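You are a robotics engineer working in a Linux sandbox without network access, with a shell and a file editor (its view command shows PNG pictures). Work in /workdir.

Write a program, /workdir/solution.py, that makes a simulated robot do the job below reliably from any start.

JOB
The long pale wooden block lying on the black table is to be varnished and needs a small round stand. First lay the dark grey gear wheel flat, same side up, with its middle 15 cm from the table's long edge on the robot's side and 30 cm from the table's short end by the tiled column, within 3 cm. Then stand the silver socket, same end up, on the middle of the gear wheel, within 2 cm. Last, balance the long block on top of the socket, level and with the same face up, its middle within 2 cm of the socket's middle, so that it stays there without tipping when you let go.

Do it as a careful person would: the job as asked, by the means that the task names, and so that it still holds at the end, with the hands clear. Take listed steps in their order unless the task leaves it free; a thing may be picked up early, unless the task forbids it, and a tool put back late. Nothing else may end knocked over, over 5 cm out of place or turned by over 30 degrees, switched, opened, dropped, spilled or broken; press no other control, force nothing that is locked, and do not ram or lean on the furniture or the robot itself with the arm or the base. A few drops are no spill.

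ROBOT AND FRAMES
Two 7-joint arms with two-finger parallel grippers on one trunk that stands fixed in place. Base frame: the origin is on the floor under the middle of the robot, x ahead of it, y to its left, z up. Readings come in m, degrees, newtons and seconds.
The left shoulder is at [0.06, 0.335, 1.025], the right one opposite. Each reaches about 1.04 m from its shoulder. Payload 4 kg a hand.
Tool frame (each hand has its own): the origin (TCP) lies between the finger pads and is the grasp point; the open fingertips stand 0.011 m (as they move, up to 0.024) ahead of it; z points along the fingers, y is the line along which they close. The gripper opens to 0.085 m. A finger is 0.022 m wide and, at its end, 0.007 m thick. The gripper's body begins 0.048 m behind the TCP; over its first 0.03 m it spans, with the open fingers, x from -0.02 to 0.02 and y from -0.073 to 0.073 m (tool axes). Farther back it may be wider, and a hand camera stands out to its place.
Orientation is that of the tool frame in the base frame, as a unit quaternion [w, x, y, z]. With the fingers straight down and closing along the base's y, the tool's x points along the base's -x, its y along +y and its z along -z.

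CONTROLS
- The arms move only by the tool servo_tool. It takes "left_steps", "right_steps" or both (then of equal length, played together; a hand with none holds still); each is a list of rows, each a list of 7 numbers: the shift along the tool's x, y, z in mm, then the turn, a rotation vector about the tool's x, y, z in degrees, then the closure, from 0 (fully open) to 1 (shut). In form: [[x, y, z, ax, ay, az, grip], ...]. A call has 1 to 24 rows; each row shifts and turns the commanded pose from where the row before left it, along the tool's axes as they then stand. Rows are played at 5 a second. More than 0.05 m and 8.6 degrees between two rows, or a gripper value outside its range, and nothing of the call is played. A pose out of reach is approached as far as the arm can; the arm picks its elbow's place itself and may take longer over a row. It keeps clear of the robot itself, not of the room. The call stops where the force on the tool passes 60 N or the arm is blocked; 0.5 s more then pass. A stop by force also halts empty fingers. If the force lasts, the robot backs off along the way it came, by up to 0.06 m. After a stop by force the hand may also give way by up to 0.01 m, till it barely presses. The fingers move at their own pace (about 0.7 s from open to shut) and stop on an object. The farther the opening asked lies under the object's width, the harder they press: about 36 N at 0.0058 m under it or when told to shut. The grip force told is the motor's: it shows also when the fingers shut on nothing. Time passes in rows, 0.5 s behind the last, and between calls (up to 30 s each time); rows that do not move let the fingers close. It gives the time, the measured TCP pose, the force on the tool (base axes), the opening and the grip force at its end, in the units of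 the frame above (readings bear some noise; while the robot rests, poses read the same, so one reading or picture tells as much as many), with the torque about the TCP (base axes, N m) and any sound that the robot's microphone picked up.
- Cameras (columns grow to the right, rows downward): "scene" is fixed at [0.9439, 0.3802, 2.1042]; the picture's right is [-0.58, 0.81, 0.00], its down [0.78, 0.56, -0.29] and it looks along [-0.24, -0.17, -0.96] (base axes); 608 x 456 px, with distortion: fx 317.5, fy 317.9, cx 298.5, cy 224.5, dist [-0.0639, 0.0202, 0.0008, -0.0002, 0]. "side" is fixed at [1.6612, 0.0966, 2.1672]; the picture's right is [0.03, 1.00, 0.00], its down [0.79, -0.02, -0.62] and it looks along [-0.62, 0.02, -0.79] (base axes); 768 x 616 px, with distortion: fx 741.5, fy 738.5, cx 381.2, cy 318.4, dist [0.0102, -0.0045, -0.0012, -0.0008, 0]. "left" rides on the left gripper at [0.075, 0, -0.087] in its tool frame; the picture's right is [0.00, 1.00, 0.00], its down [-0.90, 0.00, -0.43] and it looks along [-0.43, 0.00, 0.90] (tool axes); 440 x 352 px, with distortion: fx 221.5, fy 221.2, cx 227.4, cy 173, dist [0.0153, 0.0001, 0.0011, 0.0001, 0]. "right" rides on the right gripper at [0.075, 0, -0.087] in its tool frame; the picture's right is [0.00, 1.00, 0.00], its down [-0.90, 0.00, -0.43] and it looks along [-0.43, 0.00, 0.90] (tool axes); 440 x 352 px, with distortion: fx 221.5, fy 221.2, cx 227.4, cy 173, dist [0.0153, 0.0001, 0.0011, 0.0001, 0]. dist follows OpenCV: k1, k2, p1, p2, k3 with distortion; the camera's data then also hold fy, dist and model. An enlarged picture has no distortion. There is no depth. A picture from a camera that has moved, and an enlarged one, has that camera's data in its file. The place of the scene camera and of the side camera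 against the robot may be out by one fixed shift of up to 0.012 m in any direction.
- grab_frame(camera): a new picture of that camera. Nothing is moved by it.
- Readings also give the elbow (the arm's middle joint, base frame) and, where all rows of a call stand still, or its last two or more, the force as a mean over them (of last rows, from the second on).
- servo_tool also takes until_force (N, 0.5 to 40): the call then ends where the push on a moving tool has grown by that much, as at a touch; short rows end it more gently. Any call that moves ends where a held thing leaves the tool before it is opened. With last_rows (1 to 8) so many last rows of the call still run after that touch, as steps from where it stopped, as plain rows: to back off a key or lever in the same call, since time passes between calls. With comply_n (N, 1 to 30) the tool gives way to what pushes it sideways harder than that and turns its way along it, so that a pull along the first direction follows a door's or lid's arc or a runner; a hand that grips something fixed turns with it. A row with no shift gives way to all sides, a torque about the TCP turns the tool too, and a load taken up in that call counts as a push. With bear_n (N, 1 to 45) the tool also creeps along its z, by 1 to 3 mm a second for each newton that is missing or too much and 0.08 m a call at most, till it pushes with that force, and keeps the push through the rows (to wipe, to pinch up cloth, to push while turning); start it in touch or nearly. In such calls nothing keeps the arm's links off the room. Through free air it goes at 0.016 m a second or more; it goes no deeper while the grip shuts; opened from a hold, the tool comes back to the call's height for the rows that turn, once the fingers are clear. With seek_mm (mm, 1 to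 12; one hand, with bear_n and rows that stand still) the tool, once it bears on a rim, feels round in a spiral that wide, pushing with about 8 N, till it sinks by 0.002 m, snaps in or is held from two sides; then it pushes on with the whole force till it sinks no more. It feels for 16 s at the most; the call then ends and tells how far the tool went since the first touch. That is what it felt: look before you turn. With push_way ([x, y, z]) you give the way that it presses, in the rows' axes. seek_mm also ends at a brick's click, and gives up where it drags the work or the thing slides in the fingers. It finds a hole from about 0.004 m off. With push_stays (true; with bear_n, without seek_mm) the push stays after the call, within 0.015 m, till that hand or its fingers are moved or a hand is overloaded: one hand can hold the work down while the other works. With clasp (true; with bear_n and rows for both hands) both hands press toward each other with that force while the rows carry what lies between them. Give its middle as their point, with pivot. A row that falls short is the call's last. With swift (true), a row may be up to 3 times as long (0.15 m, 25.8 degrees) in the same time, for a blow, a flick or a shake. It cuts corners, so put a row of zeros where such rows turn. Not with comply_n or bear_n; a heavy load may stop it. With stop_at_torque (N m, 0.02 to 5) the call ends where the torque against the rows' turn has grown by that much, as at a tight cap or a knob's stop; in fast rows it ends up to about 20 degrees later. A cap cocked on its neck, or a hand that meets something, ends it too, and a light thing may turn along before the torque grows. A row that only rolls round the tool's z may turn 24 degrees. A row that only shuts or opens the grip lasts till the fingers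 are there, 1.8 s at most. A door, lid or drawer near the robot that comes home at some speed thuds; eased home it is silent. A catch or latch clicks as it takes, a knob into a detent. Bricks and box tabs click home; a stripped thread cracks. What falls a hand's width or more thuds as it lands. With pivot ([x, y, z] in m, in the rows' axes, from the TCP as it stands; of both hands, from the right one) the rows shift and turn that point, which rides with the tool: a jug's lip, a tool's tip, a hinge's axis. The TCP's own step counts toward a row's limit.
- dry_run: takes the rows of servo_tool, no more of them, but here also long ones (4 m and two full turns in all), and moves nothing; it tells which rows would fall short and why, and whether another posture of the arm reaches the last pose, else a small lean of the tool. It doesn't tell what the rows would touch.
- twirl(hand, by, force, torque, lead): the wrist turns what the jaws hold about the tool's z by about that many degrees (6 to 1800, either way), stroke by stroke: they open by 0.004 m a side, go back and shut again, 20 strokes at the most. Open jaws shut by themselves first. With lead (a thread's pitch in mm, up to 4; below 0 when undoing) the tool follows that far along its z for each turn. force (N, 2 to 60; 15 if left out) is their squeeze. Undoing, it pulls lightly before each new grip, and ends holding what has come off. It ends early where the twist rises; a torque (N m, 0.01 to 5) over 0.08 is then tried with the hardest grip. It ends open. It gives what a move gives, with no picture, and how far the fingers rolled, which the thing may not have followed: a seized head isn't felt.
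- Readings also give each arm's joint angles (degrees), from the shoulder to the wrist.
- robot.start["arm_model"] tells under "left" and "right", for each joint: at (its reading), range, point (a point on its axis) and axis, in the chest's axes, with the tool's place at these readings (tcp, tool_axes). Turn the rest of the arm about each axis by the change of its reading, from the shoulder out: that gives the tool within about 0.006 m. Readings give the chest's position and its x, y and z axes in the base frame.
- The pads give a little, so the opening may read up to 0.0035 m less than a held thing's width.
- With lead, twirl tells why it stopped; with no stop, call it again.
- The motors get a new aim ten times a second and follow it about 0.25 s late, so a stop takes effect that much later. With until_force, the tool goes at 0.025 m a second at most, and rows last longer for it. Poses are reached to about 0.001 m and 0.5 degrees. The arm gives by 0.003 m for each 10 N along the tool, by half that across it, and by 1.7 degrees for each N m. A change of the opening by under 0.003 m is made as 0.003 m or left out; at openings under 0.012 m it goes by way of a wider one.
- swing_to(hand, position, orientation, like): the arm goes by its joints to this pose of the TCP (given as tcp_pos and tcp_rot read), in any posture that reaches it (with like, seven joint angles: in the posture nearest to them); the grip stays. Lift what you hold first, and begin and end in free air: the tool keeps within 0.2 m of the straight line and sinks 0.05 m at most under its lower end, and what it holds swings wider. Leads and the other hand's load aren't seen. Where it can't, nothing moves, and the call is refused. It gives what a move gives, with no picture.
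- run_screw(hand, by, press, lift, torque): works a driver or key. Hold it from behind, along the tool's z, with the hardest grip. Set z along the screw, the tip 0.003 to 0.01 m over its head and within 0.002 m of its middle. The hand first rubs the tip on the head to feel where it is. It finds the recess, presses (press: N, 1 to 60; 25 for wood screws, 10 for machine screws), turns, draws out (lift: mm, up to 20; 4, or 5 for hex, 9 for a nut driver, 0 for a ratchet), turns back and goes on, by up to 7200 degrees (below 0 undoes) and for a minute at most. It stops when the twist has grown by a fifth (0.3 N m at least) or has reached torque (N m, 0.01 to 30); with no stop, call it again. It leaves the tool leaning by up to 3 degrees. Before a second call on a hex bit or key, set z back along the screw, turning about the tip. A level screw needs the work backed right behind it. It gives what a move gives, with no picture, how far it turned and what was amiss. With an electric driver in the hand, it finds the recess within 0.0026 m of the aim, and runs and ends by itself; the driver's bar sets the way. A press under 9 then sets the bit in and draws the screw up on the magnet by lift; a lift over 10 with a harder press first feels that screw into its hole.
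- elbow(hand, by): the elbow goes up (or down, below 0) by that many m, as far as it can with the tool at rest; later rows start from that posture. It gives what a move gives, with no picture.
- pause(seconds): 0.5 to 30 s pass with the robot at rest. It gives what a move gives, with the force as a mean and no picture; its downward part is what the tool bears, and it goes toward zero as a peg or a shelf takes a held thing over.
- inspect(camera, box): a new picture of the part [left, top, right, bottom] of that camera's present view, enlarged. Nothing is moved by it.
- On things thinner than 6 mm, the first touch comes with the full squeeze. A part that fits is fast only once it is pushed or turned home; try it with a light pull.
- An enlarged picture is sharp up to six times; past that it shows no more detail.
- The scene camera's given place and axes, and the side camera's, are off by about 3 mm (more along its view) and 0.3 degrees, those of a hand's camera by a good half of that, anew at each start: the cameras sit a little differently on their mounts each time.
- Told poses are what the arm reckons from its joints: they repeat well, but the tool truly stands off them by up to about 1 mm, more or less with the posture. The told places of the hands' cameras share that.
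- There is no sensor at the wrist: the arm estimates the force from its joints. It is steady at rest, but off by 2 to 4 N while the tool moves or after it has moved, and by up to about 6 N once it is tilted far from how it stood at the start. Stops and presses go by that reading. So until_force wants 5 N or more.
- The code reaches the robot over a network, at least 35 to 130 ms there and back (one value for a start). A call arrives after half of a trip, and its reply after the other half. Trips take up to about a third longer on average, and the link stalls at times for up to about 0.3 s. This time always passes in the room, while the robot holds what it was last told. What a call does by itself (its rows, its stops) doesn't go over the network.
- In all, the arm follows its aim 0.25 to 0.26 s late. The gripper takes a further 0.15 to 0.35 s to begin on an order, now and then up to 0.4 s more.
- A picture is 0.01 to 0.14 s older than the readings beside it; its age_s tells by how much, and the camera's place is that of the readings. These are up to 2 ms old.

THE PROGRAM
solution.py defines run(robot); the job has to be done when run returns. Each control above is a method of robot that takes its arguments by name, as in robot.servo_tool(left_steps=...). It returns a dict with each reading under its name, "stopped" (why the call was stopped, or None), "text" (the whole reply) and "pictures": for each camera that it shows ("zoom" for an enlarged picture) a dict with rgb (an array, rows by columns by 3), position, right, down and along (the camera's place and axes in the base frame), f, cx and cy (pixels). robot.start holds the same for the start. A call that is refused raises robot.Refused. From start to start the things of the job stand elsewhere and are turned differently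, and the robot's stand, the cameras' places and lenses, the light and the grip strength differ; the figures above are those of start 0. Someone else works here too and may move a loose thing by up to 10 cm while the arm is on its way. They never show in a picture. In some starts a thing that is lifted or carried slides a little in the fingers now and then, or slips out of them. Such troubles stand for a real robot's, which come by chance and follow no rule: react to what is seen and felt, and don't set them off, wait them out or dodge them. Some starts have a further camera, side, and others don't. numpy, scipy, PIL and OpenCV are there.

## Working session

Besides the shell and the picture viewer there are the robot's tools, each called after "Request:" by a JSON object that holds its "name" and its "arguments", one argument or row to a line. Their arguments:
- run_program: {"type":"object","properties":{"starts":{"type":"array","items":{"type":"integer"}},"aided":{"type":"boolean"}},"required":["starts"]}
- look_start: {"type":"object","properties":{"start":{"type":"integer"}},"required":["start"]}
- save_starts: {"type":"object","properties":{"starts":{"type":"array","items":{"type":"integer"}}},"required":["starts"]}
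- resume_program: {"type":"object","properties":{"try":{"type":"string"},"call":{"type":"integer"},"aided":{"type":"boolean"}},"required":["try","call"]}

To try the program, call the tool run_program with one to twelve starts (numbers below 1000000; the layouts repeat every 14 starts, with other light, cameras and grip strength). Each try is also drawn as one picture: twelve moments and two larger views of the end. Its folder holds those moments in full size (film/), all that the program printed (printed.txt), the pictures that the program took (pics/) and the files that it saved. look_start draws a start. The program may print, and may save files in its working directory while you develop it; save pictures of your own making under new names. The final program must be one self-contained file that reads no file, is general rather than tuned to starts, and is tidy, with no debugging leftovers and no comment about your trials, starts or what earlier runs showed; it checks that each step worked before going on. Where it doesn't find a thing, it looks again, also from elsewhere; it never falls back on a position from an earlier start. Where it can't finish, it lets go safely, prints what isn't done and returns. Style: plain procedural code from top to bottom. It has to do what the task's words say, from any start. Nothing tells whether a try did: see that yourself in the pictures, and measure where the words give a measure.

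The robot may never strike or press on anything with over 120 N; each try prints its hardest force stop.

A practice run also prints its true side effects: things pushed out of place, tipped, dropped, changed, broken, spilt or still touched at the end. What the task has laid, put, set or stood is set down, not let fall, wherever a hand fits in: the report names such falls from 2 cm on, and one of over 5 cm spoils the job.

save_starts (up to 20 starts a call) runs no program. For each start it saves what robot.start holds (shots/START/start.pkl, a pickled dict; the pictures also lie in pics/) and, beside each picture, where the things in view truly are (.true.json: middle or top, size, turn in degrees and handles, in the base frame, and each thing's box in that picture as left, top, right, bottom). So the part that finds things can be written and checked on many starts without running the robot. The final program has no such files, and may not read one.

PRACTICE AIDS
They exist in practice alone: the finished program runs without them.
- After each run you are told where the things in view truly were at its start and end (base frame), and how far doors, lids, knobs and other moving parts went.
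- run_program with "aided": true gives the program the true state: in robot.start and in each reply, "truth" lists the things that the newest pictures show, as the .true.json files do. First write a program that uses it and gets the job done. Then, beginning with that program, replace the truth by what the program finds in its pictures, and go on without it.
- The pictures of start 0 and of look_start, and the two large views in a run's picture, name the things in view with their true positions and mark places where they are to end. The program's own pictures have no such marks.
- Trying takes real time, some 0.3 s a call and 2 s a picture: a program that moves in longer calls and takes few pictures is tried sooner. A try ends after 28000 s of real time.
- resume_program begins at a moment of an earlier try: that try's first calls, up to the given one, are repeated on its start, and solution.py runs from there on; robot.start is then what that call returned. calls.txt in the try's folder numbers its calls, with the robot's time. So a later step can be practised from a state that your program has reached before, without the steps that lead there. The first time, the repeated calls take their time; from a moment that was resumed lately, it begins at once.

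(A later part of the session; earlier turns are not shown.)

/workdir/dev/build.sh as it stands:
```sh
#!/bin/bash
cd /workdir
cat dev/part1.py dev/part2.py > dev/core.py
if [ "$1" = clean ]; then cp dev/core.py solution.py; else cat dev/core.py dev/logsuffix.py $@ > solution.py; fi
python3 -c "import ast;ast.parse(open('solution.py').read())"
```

```bash
cd /workdir; sed -n '421,$p' dev/part2.py
```

```text
def set_opening(robot, state, hand, opening):
    state["opening"][hand] = opening
    state["reading"] = robot.servo_tool(**{hand + "_steps": [[0, 0, 0, 0, 0, 0, 1 - opening / FULLY_OPEN]]})
    note_pose(state, hand, state["pose"][hand][3])


def overhead(hand, pose):
    return within_reach(hand, shifted(pose, max(TRAVEL_Z - pose[2], 0) * Z))


def park(robot, state):
    """Brings the working hand back to its rest."""
    hand, state["working"] = state["working"], None
    if hand is not None:
        follow(robot, state, hand, [overhead(hand, state["pose"][hand])])
        state["opening"][hand] = FULLY_OPEN
        follow(robot, state, hand, [rest_pose(state, hand)], 0.04)
        joints = state["reading"][hand + "_joint angles"]
        if abs(joints[4]) > 100 or joints[5] < 0:
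            untwist(robot, state, hand)


def untwist(robot, state, hand):
    """Turns a wrist that has flipped over back, high up and well away from the column."""
    rest = rest_pose(state, hand)
    roomy = np.array([0.42, max(rest[1], state["table"]["corner"][1] + 0.25), TABLE_Z + 0.3, 0, 0])
    follow(robot, state, hand, [roomy], 0.04)
    state["reading"] = robot.swing_to(hand=hand, position=roomy[:3].tolist(), orientation=[0, 1, 0, 0],
                                      like=[0, 15, 0, 85, 0, 80, 0])
    note_pose(state, hand, 0)
    follow(robot, state, hand, [rest], 0.04)


def travel(robot, state, hand, pose, opening):
    """Takes an empty hand to a pose, over the top of the things unless it is near already."""
    if state["working"] != hand:
        park(robot, state)
    state["working"], state["opening"][hand] = hand, opening
    here = state["pose"][hand]
    way = [] if is_near(here, pose) else [overhead(hand, here), overhead(hand, pose)]
    return follow(robot, state, hand, way + [pose], 0.035)


def is_near(pose, other):
    return np.linalg.norm(pose[:3] - other[:3]) < 0.04 and np.hypot(*(pose[3:] - other[3:])) < 16


# ---------------------------------------------------------------- looking

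def tidy_picture(state, camera, pic):
    """The picture with arrays for its axes, and its camera's place corrected as far as that is known."""
    pic = dict(pic, **{key: np.array(pic[key], float) for key in ("position", "right", "down", "along")})
    return dict(pic, position=pic["position"] + state["camera_shift"].get(camera, 0.0))


def picture(robot, state, camera):
    """A new picture; that of a hand's camera is set right by the fingers and cut off above the gripper's body."""
    pic = dict(robot.grab_frame(camera=camera)["pictures"][camera], camera=camera)
    if camera in SHOULDER:
        place, rot = tool_frame(state, camera)
        state["camera_shift"][camera] = 0.0
        pic = tidy_picture(state, camera, pic)
        if grip_width(state, camera) > FULLY_OPEN - 0.002:
            state["finger_offset"][camera] = finger_offset(pic, place, rot)
        state["camera_shift"][camera] = state["finger_offset"].get(camera, 0.0) * rot[:, 1]
        pic["rgb"] = pic["rgb"][:int(project(pic, place + rot @ [0.015, 0, -0.048])[1])]
    return tidy_picture(state, camera, pic)


def enlarge(robot, state, pic, point, span):
    """A sharper picture of a span round a point; the picture itself if that would not fit into it."""
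    height, width = pic["rgb"].shape[:2]
    half = np.array([width / height, 1]) * span / 2 / pixel_size(pic, point)
    middle = project(pic, point)
    if half[1] > height / 2 - 2 or not in_picture(pic, middle):
        return pic
    middle = np.clip(middle, half, [width, height] - half)
    reply = robot.inspect(camera=pic["camera"], box=np.r_[middle - half, middle + half].astype(int).tolist())
    return tidy_picture(state, pic["camera"], reply["pictures"]["zoom"])


def find_table(robot, state):
    """Measures the table's corner with a hand's camera, and sets the fixed cameras right by it."""
    seen = {}
    for camera in state["fixed_cameras"]:
        pic = picture(robot, state, camera)
        table = fit_table(pic, state["table"], 0.003, 1.0, np.arange(-1.5, 1.6, 0.25))
        if table is not None:
            seen[camera] = table
    state["table"] = next(iter(seen.values()), state["table"])
    for x, y in ((0.02, 0.14), (0.08, 0.20), (0.0, 0.08)):
        view = lookout(state, on_table(state["table"], x, y))
        if view is None:
            continue
        travel(robot, state, *view, FULLY_OPEN)
        table = fit_table(picture(robot, state, view[0]), state["table"], 0.0015, 0.3, [0.0])
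        if table is not None:
            state["table"] = table
            for camera, rough in seen.items():
                state["camera_shift"][camera] = table["corner"] - rough["corner"]
            return True
    return bool(seen)


def look_for(robot, state, name, point, reach):
    """Looks for a thing about a point with the working hand's camera, and notes it if it is there."""
    pic = picture(robot, state, state["working"])
    thing = None if name == "block" else FINDERS[name](enlarge(robot, state, pic, point, 0.13), state, point, 0.03)
    thing = thing or FINDERS[name](pic, state, point, reach)
    if thing is not None:
        state["things"][name] = dict(thing, measured=True)
    return thing is not None


def look_again(robot, state, name):
    """Measures a thing from where the working hand is; forgets its place if it is not there."""
    point = state["things"][name]["pos"]
    if look_for(robot, state, name, point, 0.14):
        return True
    if not state["things"].pop(name).get("measured"):
        state["mistaken"].append((name, point))
    return False


def search_points(state, earlier):
    """Points spread over the table, beginning where a thing was last."""
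    points = [on_table(state["table"], x, y) for y in (0.42, 0.14, 0.70, 1.0) for x in (0.14, 0.39)]
    if earlier is None:
        return points
    return [earlier["pos"]] + sorted(points, key=lambda point: apart(point, earlier["pos"]))


def search_from_afar(robot, state, pic, name, earlier):
    """Looks for a thing in a fixed camera: first where it was, then all over the table."""
    if earlier is not None:
        seen = confirm(pic if name == "block" else enlarge(robot, state, pic, earlier["pos"], 0.3), earlier, 0.015)
        if seen is not None and (name != "block" or seen["details"] > 0.5):
            return earlier
    if name == "block":
        return find_block(pic, state, on_table(state["table"], TABLE_DEPTH / 2, TABLE_LENGTH / 2), 0.55)
    doubtful = []
    for point in search_points(state, earlier):
        thing = FINDERS[name](enlarge(robot, state, pic, point, 0.42), state, point, 0.17)
        if thing is not None and not any(name == other and apart(spot, thing["pos"]) < 0.02 for other, spot in state["mistaken"]):
            if is_standing(thing):
                return thing
            doubtful.append(thing)
    return max(doubtful, key=lambda thing: thing["outline"] + thing["match"], default=None)


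def survey(robot, state):
    """Brings the places of all things up to date with the fixed cameras, the hands being at rest."""
    park(robot, state)
    things, pics = state["things"], {}
    for name in ("block", "gear", "socket"):
        earlier, thing = things.get(name), None
        if earlier and name != "block" and "block" in things and level_gap(earlier["pos"], obstacle_of(things["block"])) < 0.01:
            continue
        for camera in state["fixed_cameras"]:
            if thing is None:
                pics[camera] = pics.get(camera) or picture(robot, state, camera)
                thing = search_from_afar(robot, state, pics[camera], name, earlier)
        things.pop(name, None)
        if thing is not None:
            things[name] = thing
    middle = on_table(state["table"], TABLE_DEPTH / 2, TABLE_LENGTH / 2) + SIZE["sander"][2] / 2 * Z
    sander = warm_patch(pics["scene"], state["table"], "sander", middle, 0.55, things.get("block"))
    if sander["match"] > 0.7:
        things["sander"] = sander


def search_with_hands(robot, state, name, points):
    for point in points:
        view = lookout(state, point)
        if view is not None:
            travel(robot, state, *view, FULLY_OPEN)
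            if look_for(robot, state, name, point, 0.19):
                return True
    return False


# ---------------------------------------------------------------- taking, carrying and setting down

def is_holding(state, plan):
    return -0.006 < grip_width(state, plan["hand"]) - SIZE[plan["name"]][1] < 0.004


def close_picture(robot, state, hand, thing):
    pic = picture(robot, state, hand)
    return enlarge(robot, state, pic, thing["pos"], 0.09) if thing["name"] == "socket" else pic


def lengthwise_shift(robot, state, hand, block):
    """How far the block at the fingers lies along its length from where it should be.

    The hand's camera misses both its ends, so the scene camera looks at what the arm does not hide of it.
    """
    axis, shifts = np.arange(-125, 126) * 0.002, np.arange(-55, 56) * 0.002
    length, width, depth = SIZE["block"]
    top = block["pos"] + depth / 2 * block["rot"][:, 2]
    pic = enlarge(robot, state, picture(robot, state, "scene"), top, 0.5)
    grid, wood, brighter = wood_colour(pic, state["table"], top, block["rot"], axis, state["things"].get("sander"))
    wood, dark = wood[:, 120:131].mean(1), (brighter[:, 120:131] < 0.5).mean(1)
    balls, radii = arm_balls(hand, state["pose"][hand], FULLY_OPEN)
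    ray = (top - pic["position"]) / np.linalg.norm(top - pic["position"])
    in_sight = (np.linalg.norm(np.cross(grid[:, 125, None] - balls, ray), axis=-1) > radii + 0.005).all(1)
    along, across, up = ray @ block["rot"]
    end_face = along * min((depth - 0.006) / abs(up), width / 2 / max(abs(across), 0.01))
    covered = np.abs(axis + end_face / 2 - shifts[:, None]) < (length + abs(end_face)) / 2
    misfit = (~covered * wood + covered * (1 - wood) * dark) @ in_sight
    return shifts[np.argmin(misfit + 100 * np.abs(shifts))]


def is_between_fingers(robot, state, hand, thing):
    if confirm(close_picture(robot, state, hand, thing), thing, 0.012) is None:
        return False
    return thing["name"] != "block" or abs(lengthwise_shift(robot, state, hand, thing)) < 0.012


def close_in(robot, state, plan):
    """Brings the fingers round the thing, checking on the way that it stays put, and grips it."""
    hand, name = plan["hand"], plan["name"]
    state["opening"][hand] = plan["opening"]
    thing, grasp = state["things"][name], plan["grasp"]
    stop = follow(robot, state, hand, [backed_off(grasp, 0.08 if name == "block" else 0.05)], 0.015)
    seen = None if stop else confirm(close_picture(robot, state, hand, thing), thing, 0.01)
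    if seen is not None:
        if name != "block":
            thing, grasp = seen, shifted(grasp, seen["pos"] - thing["pos"])
        stop = follow(robot, state, hand, [grasp], 0.005, until_force=10)
        if stop and np.linalg.norm(state["pose"][hand][:3] - grasp[:3]) < 0.004:
            stop = None
        if not stop and is_between_fingers(robot, state, hand, thing):
            set_opening(robot, state, hand, 0.0)
            if is_holding(state, plan):
                return True
            set_opening(robot, state, hand, plan["opening"])
    state["failed"].append((hand, grasp))
    follow(robot, state, hand, [backed_off(state["pose"][hand], 0.04), viewpoint(plan, grasp)], 0.015)
    return False


def pick_up(robot, state, step):
    """Takes what has to be moved next for a step; returns the plan for it, or None with the hand empty."""
    just_seen = None
    for _ in range(8):
        plan = choose_plan(state, step)
        if plan is None:
            unsure = [name for name in STEPS if name in state["things"] and not state["things"][name].get("measured")]
            if not any([search_with_hands(robot, state, name, [state["things"][name]["pos"]]) for name in unsure]):
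                return None
        else:
            hand, name, view = plan["hand"], plan["name"], viewpoint(plan, plan["grasp"])
            if just_seen == (hand, name) and is_near(state["pose"][hand], view):
                if close_in(robot, state, plan):
                    return plan
            else:
                travel(robot, state, hand, view, plan["opening"])
            if not look_again(robot, state, name):
                return None
            just_seen = (hand, name)
        if is_done(state, step):
            return None
    return None


def carry(robot, state, plan, end):
    """Takes the held thing to a pose; tells whether it got there, still held."""
    hand = plan["hand"]
    for load_limit in (LOAD_LIMIT, LOAD_LIMIT - 0.15, LOAD_LIMIT - 0.3):
        stop = follow(robot, state, hand, route(state, plan, state["pose"][hand], end, load_limit), 0.021)
        if not stop or "blocked" not in stop:
            break
    return not stop and is_holding(state, plan)


def measure_hold(robot, state, plan):
    """Notes how far the held thing has slid in the fingers; tells whether it is still held well."""
    pose = state["pose"][plan["hand"]]
    thing, sideways = held_thing(plan, pose), axes(pose)[:, 1]
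    pic, fits = close_picture(robot, state, plan["hand"], thing), []
    for drop in np.arange(0, 0.03, 0.006):
        guess = dict(thing, pos=thing["pos"] - drop * Z)
        if plan["name"] == "block":
            fits.append(fit(pic, guess, [sideways, Z], [sideways, Z], 0.004))
        else:
            fits.append(fit(pic, slide(pic, [guess], 0.01)[0], [X, Y, Z], [], 0.0015))
    seen = max(fits, key=lambda thing: thing["score"] + thing.get("match", 0))
    if plan["name"] == "block":
        seen["pos"] = seen["pos"] + lengthwise_shift(robot, state, plan["hand"], seen) * seen["rot"][:, 0]
    if np.linalg.norm(seen["pos"] - thing["pos"]) > 0.007:
        plan["offset"] = (seen["pos"] - pose[:3]) @ axes(pose) * [1, 0, 1]
    pitch = np.degrees(np.arcsin(seen["rot"][:, 2] @ np.cross(Z, sideways)))
    if abs(pitch) > 2:
        plan["rot"] = axes(pose).T @ turn(pitch, -sideways) @ turn(heading_of(thing["rot"][:, 0]))
    return seen["outline"] > 0.5 and abs(pitch) < 10 and apart(seen["pos"], thing["pos"]) < 0.02


def line_up(robot, state, plan):
    """Halts beside the support to measure it and the hold anew; tells whether all is fit for setting down."""
    hand, support, place = plan["hand"], SUPPORT[plan["name"]], plan["place"]
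    aside = 0.10 if plan["name"] == "block" else 0.07
    halts = [shifted(place, turn(place[3]) @ [-0.05, side * aside, CARRY_GAP]) for side in (1, -1)]
    prisms = obstacles(state, hand, (plan["name"],))
    halt = min(halts, key=lambda pose: apart(pose, state["pose"][hand]) + 0.03 * min(strain(hand, pose, 0.06, prisms), 50))
    if not carry(robot, state, plan, within_reach(hand, halt)):
        return False
    if not look_again(robot, state, support) or not is_done(state, support):
        return False
    if not measure_hold(robot, state, plan):
        return False
    plan["place"] = placing_pose(plan, goal_of(state, plan["name"]), place[3], placing_tilts(plan)[0][0])
    return True


def set_down(robot, state, plan):
    """Carries the thing over its place and lowers it till it bears; tells whether it did so about there."""
    hand, place = plan["hand"], plan["place"]
    if not carry(robot, state, plan, shifted(place, CARRY_GAP * Z)):
        return False
    for _ in range(2):
        stop = follow(robot, state, hand, [shifted(place, -0.015 * Z)], 0.0015, until_force=6)
        early = state["pose"][hand][2] - place[2]
        if not is_touch(stop) or early < 0.006:
            break
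    return is_touch(stop) and early < 0.018 and is_holding(state, plan)


def is_touch(stop):
    return stop is not None and "force" in stop


def let_go(robot, state, hand):
    """Lowers whatever may be left between the fingers till it bears, opens them and rises."""
    set_opening(robot, state, hand, 0.0)
    pose = state["pose"][hand]
    if grip_width(state, hand) > 0.005:
        follow(robot, state, hand, [np.r_[pose[:2], TABLE_Z + 0.01, pose[3:]]], 0.002, until_force=6)
        set_opening(robot, state, hand, min(grip_width(state, hand) + 0.02, FULLY_OPEN))
    follow(robot, state, hand, [within_reach(hand, backed_off(state["pose"][hand], 0.06))], 0.015)
    set_opening(robot, state, hand, FULLY_OPEN)


def deliver(robot, state, plan):
    """Sets the held thing down at its place, or on a spare spot if that will not do, and looks at it there."""
    hand, name = plan["hand"], plan["name"]
    on_stack = plan["to_goal"] and name in SUPPORT
    bears = (not on_stack or line_up(robot, state, plan)) and set_down(robot, state, plan)
    if not bears and is_holding(state, plan) and "left the tool" not in (state["reading"]["stopped"] or ""):
        prisms = obstacles(state, hand, (name,)) + [keep_free(state)]
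        plan["place"] = best_place(state, plan, spare_spots(state, name), plan["place"][4], prisms)[1]
        bears = plan["place"] is not None and set_down(robot, state, plan)
    state["things"][name] = held_thing(plan, state["pose"][hand])
    if bears:
        set_opening(robot, state, hand, plan["opening"])
        follow(robot, state, hand, [backed_off(plan["place"], 0.05), viewpoint(plan, plan["place"])], 0.012)
        look_again(robot, state, name)
    else:
        let_go(robot, state, hand)
        resting = dict(state["things"][name], rot=turn(heading_of(state["things"][name]["rot"][:, 0])))
        state["things"][name] = dict(resting, pos=np.r_[resting["pos"][:2], TABLE_Z + SIZE[name][2] / 2])


# ---------------------------------------------------------------- the job

def get_ready(robot, state):
    """Finds the table roughly and brings both hands to their rests, with their cameras ahead."""
    pic = tidy_picture(state, "scene", robot.start["pictures"]["scene"])
    state["table"] = rough_table(pic)
    for hand in SHOULDER:
        arm = robot.start["arm_model"][hand]
        note_pose(state, hand, 90 * np.sign(arm["at"][6] * arm["axis"][6][2]))
        rest = rest_pose(state, hand)
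        follow(robot, state, hand, [np.r_[rest[:3], state["pose"][hand][3:]], rest], 0.04)


def build_stack(robot, state):
    for _ in range(20):
        survey(robot, state)
        step = next((name for name in STEPS if not is_done(state, name)), None)
        if step is None:
            return
        if step not in state["things"] and not search_with_hands(robot, state, step, search_points(state, None)):
            print("The", step, "cannot be found.")
            return
        plan = None if is_done(state, step) else pick_up(robot, state, step)
        if plan is not None:
            deliver(robot, state, plan)


def run(robot):
    state = dict(reading=robot.start, pose={}, opening={hand: FULLY_OPEN for hand in SHOULDER}, working=None,
                 fixed_cameras=[camera for camera in ("scene", "side") if camera in robot.start["pictures"]],
                 camera_shift={}, finger_offset={}, table=None, things={}, mistaken=[], failed=[])
    try:
        get_ready(robot, state)
        if find_table(robot, state):
            build_stack(robot, state)
        else:
            print("The table's corner cannot be found.")
    except robot.Refused as refusal:
        print("The robot refused a call:", refusal)
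        if state["working"] is not None and state["opening"][state["working"]] == 0:
            let_go(robot, state, state["working"])
    park(robot, state)
    for name, words in STEPS.items():
        print("Done:" if is_done(state, name) else "Not done:", words)
```

```bash
cd /workdir; ls runs/012_start90; cat runs/012_start90/calls.txt | tail -12; cat dev/logsuffix.py; cat dev/chk.py
```

```text
calls.txt
film
film.png
notes.txt
pics
printed.txt
solution.py
48 74.0 s servo_tool
49 78.7 s servo_tool
50 78.8 s grab_frame
51 78.9 s inspect
52 79.0 s inspect
53 79.2 s inspect
54 80.2 s pause
55 81.0 s servo_tool
56 81.8 s servo_tool
57 83.6 s servo_tool
58 96.7 s swing_to
59 98.4 s servo_tool


# ---- development logging
import time as _time, traceback as _tb, pickle as _pk
_notes = []
def _fmt(v):
    if isinstance(v, np.ndarray) and v.ndim == 2 and v.shape[1] == 5:
        return "route%d %s..%s zmax %.3f zmin %.3f" % (len(v), _fmt(v[0]), _fmt(v[-1]), v[:, 2].max(), v[:, 2].min())
    if isinstance(v, str): return v.split(";")[0][-60:]
    if isinstance(v, np.ndarray):
        return "[" + " ".join(("%.4f" % x if abs(x) < 2 else "%.1f" % x).rstrip("0") for x in v.ravel()) + "]"
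        if "rgb" in v: return "<pic>"
        if "reading" in v: return "<state>"
        if "corner" in v: return "table(%s yaw %.2f)" % (_fmt(v["corner"]), heading_of(v["rot"][:, 0]))
        if "grasp" in v:
            return "plan(%s %s goal=%s open=%.3f grasp=%s place=%s cost=%.1f off=%s)" % (v.get("hand"), v["name"], v.get("to_goal"), v["opening"], _fmt(v["grasp"]), _fmt(v.get("place")), v["cost"], _fmt(v["offset"]))
        if "pos" in v and "name" in v:
            return "%s(%s hd %.1f up %s %s)" % (v["name"], _fmt(v["pos"]), heading_of(v["rot"][:, 0]), _fmt(np.round(v["rot"][:, 2], 2)), " ".join("%s=%.2f" % (k, v[k]) for k in ("match", "outline", "details", "measured") if k in v))
        return "{..}"
    if isinstance(v, (list, tuple)):
        return "[" + ", ".join(_fmt(x) for x in v[:4]) + ("...]" if len(v) > 4 else "]")
    if isinstance(v, float): return "%.4f" % v
    if hasattr(v, "servo_tool"): return ""
    return str(v)
def _arm(st, hand):
    pose = st["pose"][hand]; out = (wrist_of(pose) - SHOULDER[hand]) / stretch(hand, pose)
    up = Z - out[2] * out; up /= np.linalg.norm(up); e = np.array(st["reading"][hand + "_elbow"]) - SHOULDER[hand]
    return "J=%s psi=%.0f lb=%.0f" % (np.round(st["reading"][hand + "_joint angles"]).astype(int).tolist(), np.degrees(np.arctan2(e @ np.cross(out, up), e @ up)), least_bend(hand, pose))
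_depth = [0]; _st = [None]
def _note(s):
    t = _st[0]["reading"].get("time_s", 0) if _st[0] else 0
    with open("notes.txt", "a") as f: f.write("%6.1f %s%s\n" % (t, "  " * _depth[0], s))
def _wrap(name, enter=False, extra=None):
    f = globals()[name]
    def g(*a, **k):
        for x in a:
            if isinstance(x, dict) and "reading" in x: _st[0] = x
        args = ", ".join(s for s in (_fmt(x) for x in a) if s not in ("", "<state>", "<pic>"))
        if enter: _note("> %s(%s)" % (name, args)); _depth[0] += 1
        t = _time.process_time()
        try: r = f(*a, **k)
        finally:
            if enter: _depth[0] -= 1
        _note("%s %s(%s) = %s %s [%.1fs]" % ("<" if enter else "-", name, "" if enter else args, _fmt(r), extra(a, r) if extra else "", _time.process_time() - t))
        return r
    globals()[name] = g
    for k in FINDERS:
        if FINDERS[k] is f: FINDERS[k] = g
for _n in ("pick_up", "deliver", "close_in", "line_up", "set_down", "let_go", "find_table", "look_again", "search_with_hands"): _wrap(_n, True)
_wrap("survey", True, lambda a, r: "; ".join(_fmt(t) for t in a[1]["things"].values()))
for _n in ("choose_plan", "confirm", "find_gear", "find_socket", "find_block", "fit_table", "rough_table", "lengthwise_shift", "untwist"): _wrap(_n)
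_wrap("measure_hold", True, lambda a, r: _fmt(a[2]))
_wrap("follow", False, lambda a, r: "at %s w=%.4f F=%s %s" % (_fmt(a[1]["pose"][a[2]]), grip_width(a[1], a[2]), a[1]["reading"][a[2] + "_wrist_force"], _arm(a[1], a[2])))
_wrap("set_opening", False, lambda a, r: "w=%.4f" % grip_width(a[1], a[2]))
_fit = fit
def fit(*a, **k):
    r = _fit(*a, **k)
    import sys
    if sys._getframe(1).f_code.co_name in ("measure_hold", "confirm"): _note("  fit " + _fmt(r))
    return r
_settle = settle
def settle(*a, **k):
    r = _settle(*a, **k)
    import sys
    if sys._getframe(1).f_code.co_name in ("confirm",): _note("  settle " + _fmt(r))
    return r
_run = run
class _Robot:
    def __init__(self, robot): self._r = robot; self.start = robot.start; self.Refused = robot.Refused; self.n = 0; self.k = 0
    def __getattr__(self, name):
        f = getattr(self._r, name)
        def g(**k):
            self.n += 1
            r = f(**k)
            if name in ("grab_frame", "inspect"): _note("  (call %d %s %s)" % (self.n, name, k))
            if r.get("stopped") or "thud" in r.get("text", ""): _note("  (call %d stopped: %s | %s)" % (self.n, r.get("stopped"), " ".join(l for l in r["text"].split("\n") if "thud" in l or "sound" in l)))
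            return r
        return g
def run(robot):
    open("notes.txt", "w").close(); _depth[0] = 0; _st[0] = None
    try: _run(_Robot(robot))
    except Exception:
        _note(_tb.format_exc()); raise

_ls = lengthwise_shift
def lengthwise_shift(robot, state, hand, block):
    import os
    with open("ls_%d.pkl" % robot.n, "wb") as f: _pk.dump(({k: v for k, v in state.items() if k != "reading"}, hand, block), f)
    return _ls(robot, state, hand, block)
"""summarises runs: python3 dev/chk.py 009"""
import sys,glob,re
for R in sorted(glob.glob('/workdir/runs/%s_*'%sys.argv[1]),key=lambda s:int(s.split('start')[-1].split('_')[0])):
    try: L=open(R+'/notes.txt').read().split('\n')
    except: continue
    ev=[]
    for l in L:
        t=l[:6].strip(); b=l[7:].strip()
        if b.startswith('< close_in() = False'): ev.append(t+' close_in!')
        if b.startswith('< pick_up() = None'): ev.append(t+' pick_up!')
        if b.startswith('< pick_up() = plan'): ev.append(' '.join(b.split('plan(')[1].split()[:3]).replace('goal=True','').replace('goal=False','SPARE'))
        if b.startswith('< line_up() = False'): ev.append(t+' line_up!')
        if b.startswith('< set_down() = False'): ev.append(t+' set_down!')
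        if b.startswith('< look_again() = False'): ev.append(t+' lost!')
        if b.startswith('> search_with'): ev.append(t+' search')
        if 'left the tool' in b and b.startswith('(call'): ev.append(t+' SLIP')
        if 'blocked' in b and b.startswith('(call'): ev.append(t+' BLOCKED')
        if 'thud' in b and b.startswith('(call'): ev.append(t+' THUD')
        if b.startswith('- follow') and 'out of reach' in b: ev.append(t+' REACH')
        if 'Traceback' in b: ev.append('CRASH')
    print(R.split('/')[-1], '|'.join(ev))
```

View /workdir/runs/012_start90/film.png

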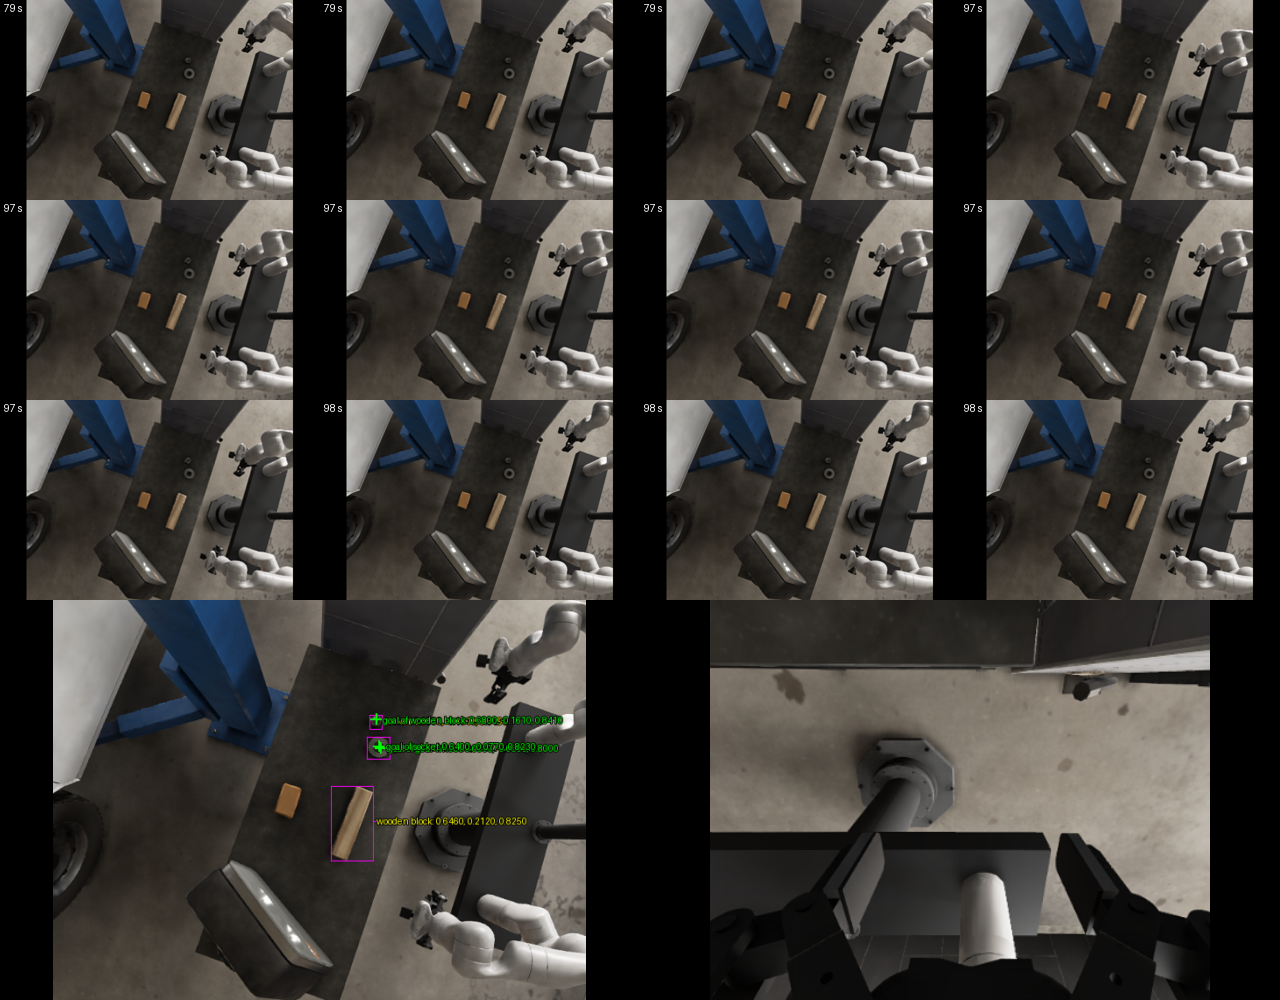

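```bash
cd /workdir; dev/build.sh; wc -l solution.py
```

```text
1368 solution.py
```

Request:
{"name": "run_program", "arguments": {
  "starts": [112,113,114,115,116,117,118,119,120,121,122,123]
}}

```text
start 112: the program ran to its end; ended at 132 s after 101 calls; force stops 0; side effects: none; picture: runs/013_start112/film.png
truly, at the start (base frame, m): gear wheel middle [0.594, -0.307, 0.811], turned -53.0 degrees; far black table top top [0.798, 0.165, 0.8], turned 0.0 degrees; socket middle [0.789, 0.084, 0.819], turned 107.0 degrees; wooden block middle [0.582, 0.233, 0.825], turned 88.0 degrees
truly, at the end (base frame, m): gear wheel middle [0.687, -0.13, 0.811], turned -53.0 degrees; far black table top top [0.798, 0.165, 0.8], turned 0.0 degrees; socket middle [0.687, -0.132, 0.845], turned 98.0 degrees; wooden block middle [0.689, -0.137, 0.889], turned 30.0 degrees
Done: the gear wheel laid at its place
Done: the socket stood on the gear wheel
Done: the long block balanced on the socket

start 113: the program ran to its end; ended at 424 s after 594 calls; force stops 0; side effects: none; picture: runs/013_start113/film.png
truly, at the start (base frame, m): gear wheel middle [0.925, -0.289, 0.811], turned -4.0 degrees; far black table top top [0.748, 0.165, 0.8], turned 0.0 degrees; socket middle [0.618, -0.221, 0.819], turned -142.0 degrees; wooden block middle [0.624, 0.19, 0.825], turned 88.0 degrees
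truly, at the end (base frame, m): gear wheel middle [0.659, -0.129, 0.811], turned -38.0 degrees; far black table top top [0.748, 0.165, 0.8], turned 0.0 degrees; socket middle [0.618, -0.221, 0.819], turned -142.0 degrees; wooden block middle [0.624, 0.19, 0.825], turned 88.0 degrees
Not done: the gear wheel laid at its place
Not done: the socket stood on the gear wheel
Not done: the long block balanced on the socket

start 114: the program ran to its end; ended at 119 s after 84 calls; force stops 0; side effects: none; picture: runs/013_start114/film.png
truly, at the start (base frame, m): gear wheel middle [0.902, -0.229, 0.811], turned -15.0 degrees; far black table top top [0.797, 0.165, 0.8], turned 0.0 degrees; socket middle [0.803, 0.097, 0.819], turned 46.0 degrees; wooden block middle [0.625, 0.215, 0.825], turned 88.0 degrees
truly, at the end (base frame, m): gear wheel middle [0.688, -0.126, 0.811], turned 35.0 degrees; far black table top top [0.797, 0.165, 0.8], turned 0.0 degrees; socket middle [0.687, -0.127, 0.845], turned 48.0 degrees; wooden block middle [0.689, -0.127, 0.889], turned 41.0 degrees
Done: the gear wheel laid at its place
Done: the socket stood on the gear wheel
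Done: the long block balanced on the socket

start 115: the program ran to its end; ended at 137 s after 99 calls; force stops 0; side effects: none; picture: runs/013_start115/film.png
truly, at the start (base frame, m): gear wheel middle [0.834, -0.059, 0.811], turned -41.0 degrees; far black table top top [0.798, 0.165, 0.8], turned 0.0 degrees; socket middle [0.801, 0.059, 0.819], turned 146.0 degrees; wooden block middle [0.661, 0.167, 0.825], turned 88.0 degrees
truly, at the end (base frame, m): gear wheel middle [0.69, -0.127, 0.811], turned -12.0 degrees; far black table top top [0.798, 0.165, 0.8], turned 0.0 degrees; socket middle [0.688, -0.129, 0.845], turned 136.0 degrees; wooden block middle [0.688, -0.129, 0.889], turned 140.0 degrees
Done: the gear wheel laid at its place
Done: the socket stood on the gear wheel
Done: the long block balanced on the socket

start 116: the program ran to its end; ended at 120 s after 85 calls; force stops 0; side effects: none; picture: runs/013_start116/film.png
truly, at the start (base frame, m): gear wheel middle [0.87, -0.444, 0.811], turned 177.0 degrees; far black table top top [0.797, 0.115, 0.8], turned 0.0 degrees; socket middle [0.982, -0.002, 0.819], turned 69.0 degrees; wooden block middle [0.588, -0.013, 0.825], turned 88.0 degrees
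truly, at the end (base frame, m): gear wheel middle [0.689, -0.178, 0.811], turned 166.0 degrees; far black table top top [0.797, 0.115, 0.8], turned 0.0 degrees; socket middle [0.689, -0.179, 0.845], turned 20.0 degrees; wooden block middle [0.686, -0.181, 0.889], turned 40.0 degrees
Done: the gear wheel laid at its place
Done: the socket stood on the gear wheel
Done: the long block balanced on the socket

start 117: the program ran to its end; ended at 170 s after 143 calls; force stops 0; side effects: none; picture: runs/013_start117/film.png
truly, at the start (base frame, m): gear wheel middle [0.7, -0.01, 0.811], turned -93.0 degrees; far black table top top [0.797, 0.215, 0.8], turned 0.0 degrees; socket middle [0.87, -0.036, 0.819], turned -140.0 degrees; wooden block middle [0.563, 0.202, 0.825], turned 88.0 degrees
truly, at the end (base frame, m): gear wheel middle [0.689, -0.078, 0.811], turned -103.0 degrees; far black table top top [0.797, 0.215, 0.8], turned 0.0 degrees; socket middle [0.688, -0.08, 0.845], turned -171.0 degrees; wooden block middle [0.689, -0.081, 0.889], turned 40.0 degrees
Done: the gear wheel laid at its place
Done: the socket stood on the gear wheel
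Done: the long block balanced on the socket

start 118: the program ran to its end; ended at 149 s after 107 calls; force stops 0; side effects: none; picture: runs/013_start118/film.png
truly, at the start (base frame, m): gear wheel middle [0.751, 0.001, 0.811], turned 22.0 degrees; far black table top top [0.747, 0.215, 0.8], turned 0.0 degrees; socket middle [0.962, -0.112, 0.819], turned 34.0 degrees; wooden block middle [0.646, 0.212, 0.825], turned 88.0 degrees
truly, at the end (base frame, m): gear wheel middle [0.64, -0.076, 0.811], turned 46.0 degrees; far black table top top [0.747, 0.215, 0.8], turned 0.0 degrees; socket middle [0.64, -0.076, 0.845], turned -10.0 degrees; wooden block middle [0.638, -0.076, 0.889], turned 130.0 degrees
Done: the gear wheel laid at its place
Done: the socket stood on the gear wheel
Done: the long block balanced on the socket

start 119: the program ran to its end; ended at 122 s after 91 calls; force stops 0; side effects: none; picture: runs/013_start119/film.png
truly, at the start (base frame, m): gear wheel middle [0.635, -0.345, 0.811], turned 55.0 degrees; far black table top top [0.748, 0.165, 0.8], turned 0.0 degrees; socket middle [0.785, -0.134, 0.819], turned 76.0 degrees; wooden block middle [0.662, 0.099, 0.825], turned 88.0 degrees
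truly, at the end (base frame, m): gear wheel middle [0.637, -0.127, 0.811], turned 107.0 degrees; far black table top top [0.748, 0.165, 0.8], turned 0.0 degrees; socket middle [0.637, -0.126, 0.845], turned 76.0 degrees; wooden block middle [0.636, -0.125, 0.889], turned 140.0 degrees
Done: the gear wheel laid at its place
Done: the socket stood on the gear wheel
Done: the long block balanced on the socket

start 120: the program ran to its end; ended at 165 s after 121 calls; force stops 0; side effects: none; picture: runs/013_start120/film.png
truly, at the start (base frame, m): gear wheel middle [0.757, -0.223, 0.811], turned -87.0 degrees; far black table top top [0.747, 0.215, 0.8], turned 0.0 degrees; socket middle [0.99, -0.042, 0.819], turned -28.0 degrees; wooden block middle [0.542, 0.104, 0.825], turned 88.0 degrees
truly, at the end (base frame, m): gear wheel middle [0.636, -0.075, 0.811], turned -67.0 degrees; far black table top top [0.747, 0.215, 0.8], turned 0.0 degrees; socket middle [0.636, -0.076, 0.845], turned -1.0 degrees; wooden block middle [0.636, -0.075, 0.889], turned 50.0 degrees
Done: the gear wheel laid at its place
Done: the socket stood on the gear wheel
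Done: the long block balanced on the socket

start 121: the program ran to its end; ended at 126 s after 86 calls; force stops 0; side effects: none; picture: runs/013_start121/film.png
truly, at the start (base frame, m): gear wheel middle [0.911, -0.222, 0.811], turned 16.0 degrees; far black table top top [0.797, 0.215, 0.8], turned 0.0 degrees; socket middle [0.953, 0.031, 0.819], turned 157.0 degrees; wooden block middle [0.736, 0.237, 0.825], turned 88.0 degrees
truly, at the end (base frame, m): gear wheel middle [0.684, -0.076, 0.811], turned -11.0 degrees; far black table top top [0.797, 0.215, 0.8], turned 0.0 degrees; socket middle [0.684, -0.077, 0.845], turned -172.0 degrees; wooden block middle [0.688, -0.079, 0.889], turned 140.0 degrees
Done: the gear wheel laid at its place
Done: the socket stood on the gear wheel
Done: the long block balanced on the socket

start 122: the program ran to its end; ended at 231 s after 197 calls; force stops 0; side effects: none; picture: runs/013_start122/film.png
truly, at the start (base frame, m): gear wheel middle [0.94, -0.314, 0.811], turned 33.0 degrees; far black table top top [0.747, 0.165, 0.8], turned 0.0 degrees; socket middle [0.629, -0.232, 0.819], turned -139.0 degrees; wooden block middle [0.528, 0.034, 0.825], turned 88.0 degrees
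truly, at the end (base frame, m): gear wheel middle [0.636, -0.128, 0.811], turned -12.0 degrees; far black table top top [0.747, 0.165, 0.8], turned 0.0 degrees; socket middle [0.636, -0.127, 0.845], turned -159.0 degrees; wooden block middle [0.528, 0.034, 0.825], turned 88.0 degrees
Done: the gear wheel laid at its place
Done: the socket stood on the gear wheel
Not done: the long block balanced on the socket

start 123: the program ran to its end; ended at 113 s after 89 calls; force stops 0; side effects: none; picture: runs/013_start123/film.png
truly, at the start (base frame, m): gear wheel middle [0.545, -0.17, 0.811], turned -155.0 degrees; far black table top top [0.748, 0.165, 0.8], turned 0.0 degrees; socket middle [0.755, -0.093, 0.819], turned 120.0 degrees; wooden block middle [0.763, 0.121, 0.825], turned 88.0 degrees
truly, at the end (base frame, m): gear wheel middle [0.639, -0.128, 0.811], turned -154.0 degrees; far black table top top [0.748, 0.165, 0.8], turned 0.0 degrees; socket middle [0.639, -0.126, 0.845], turned 121.0 degrees; wooden block middle [0.639, -0.127, 0.889], turned 129.0 degrees
Done: the gear wheel laid at its place
Done: the socket stood on the gear wheel
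Done: the long block balanced on the socket
```

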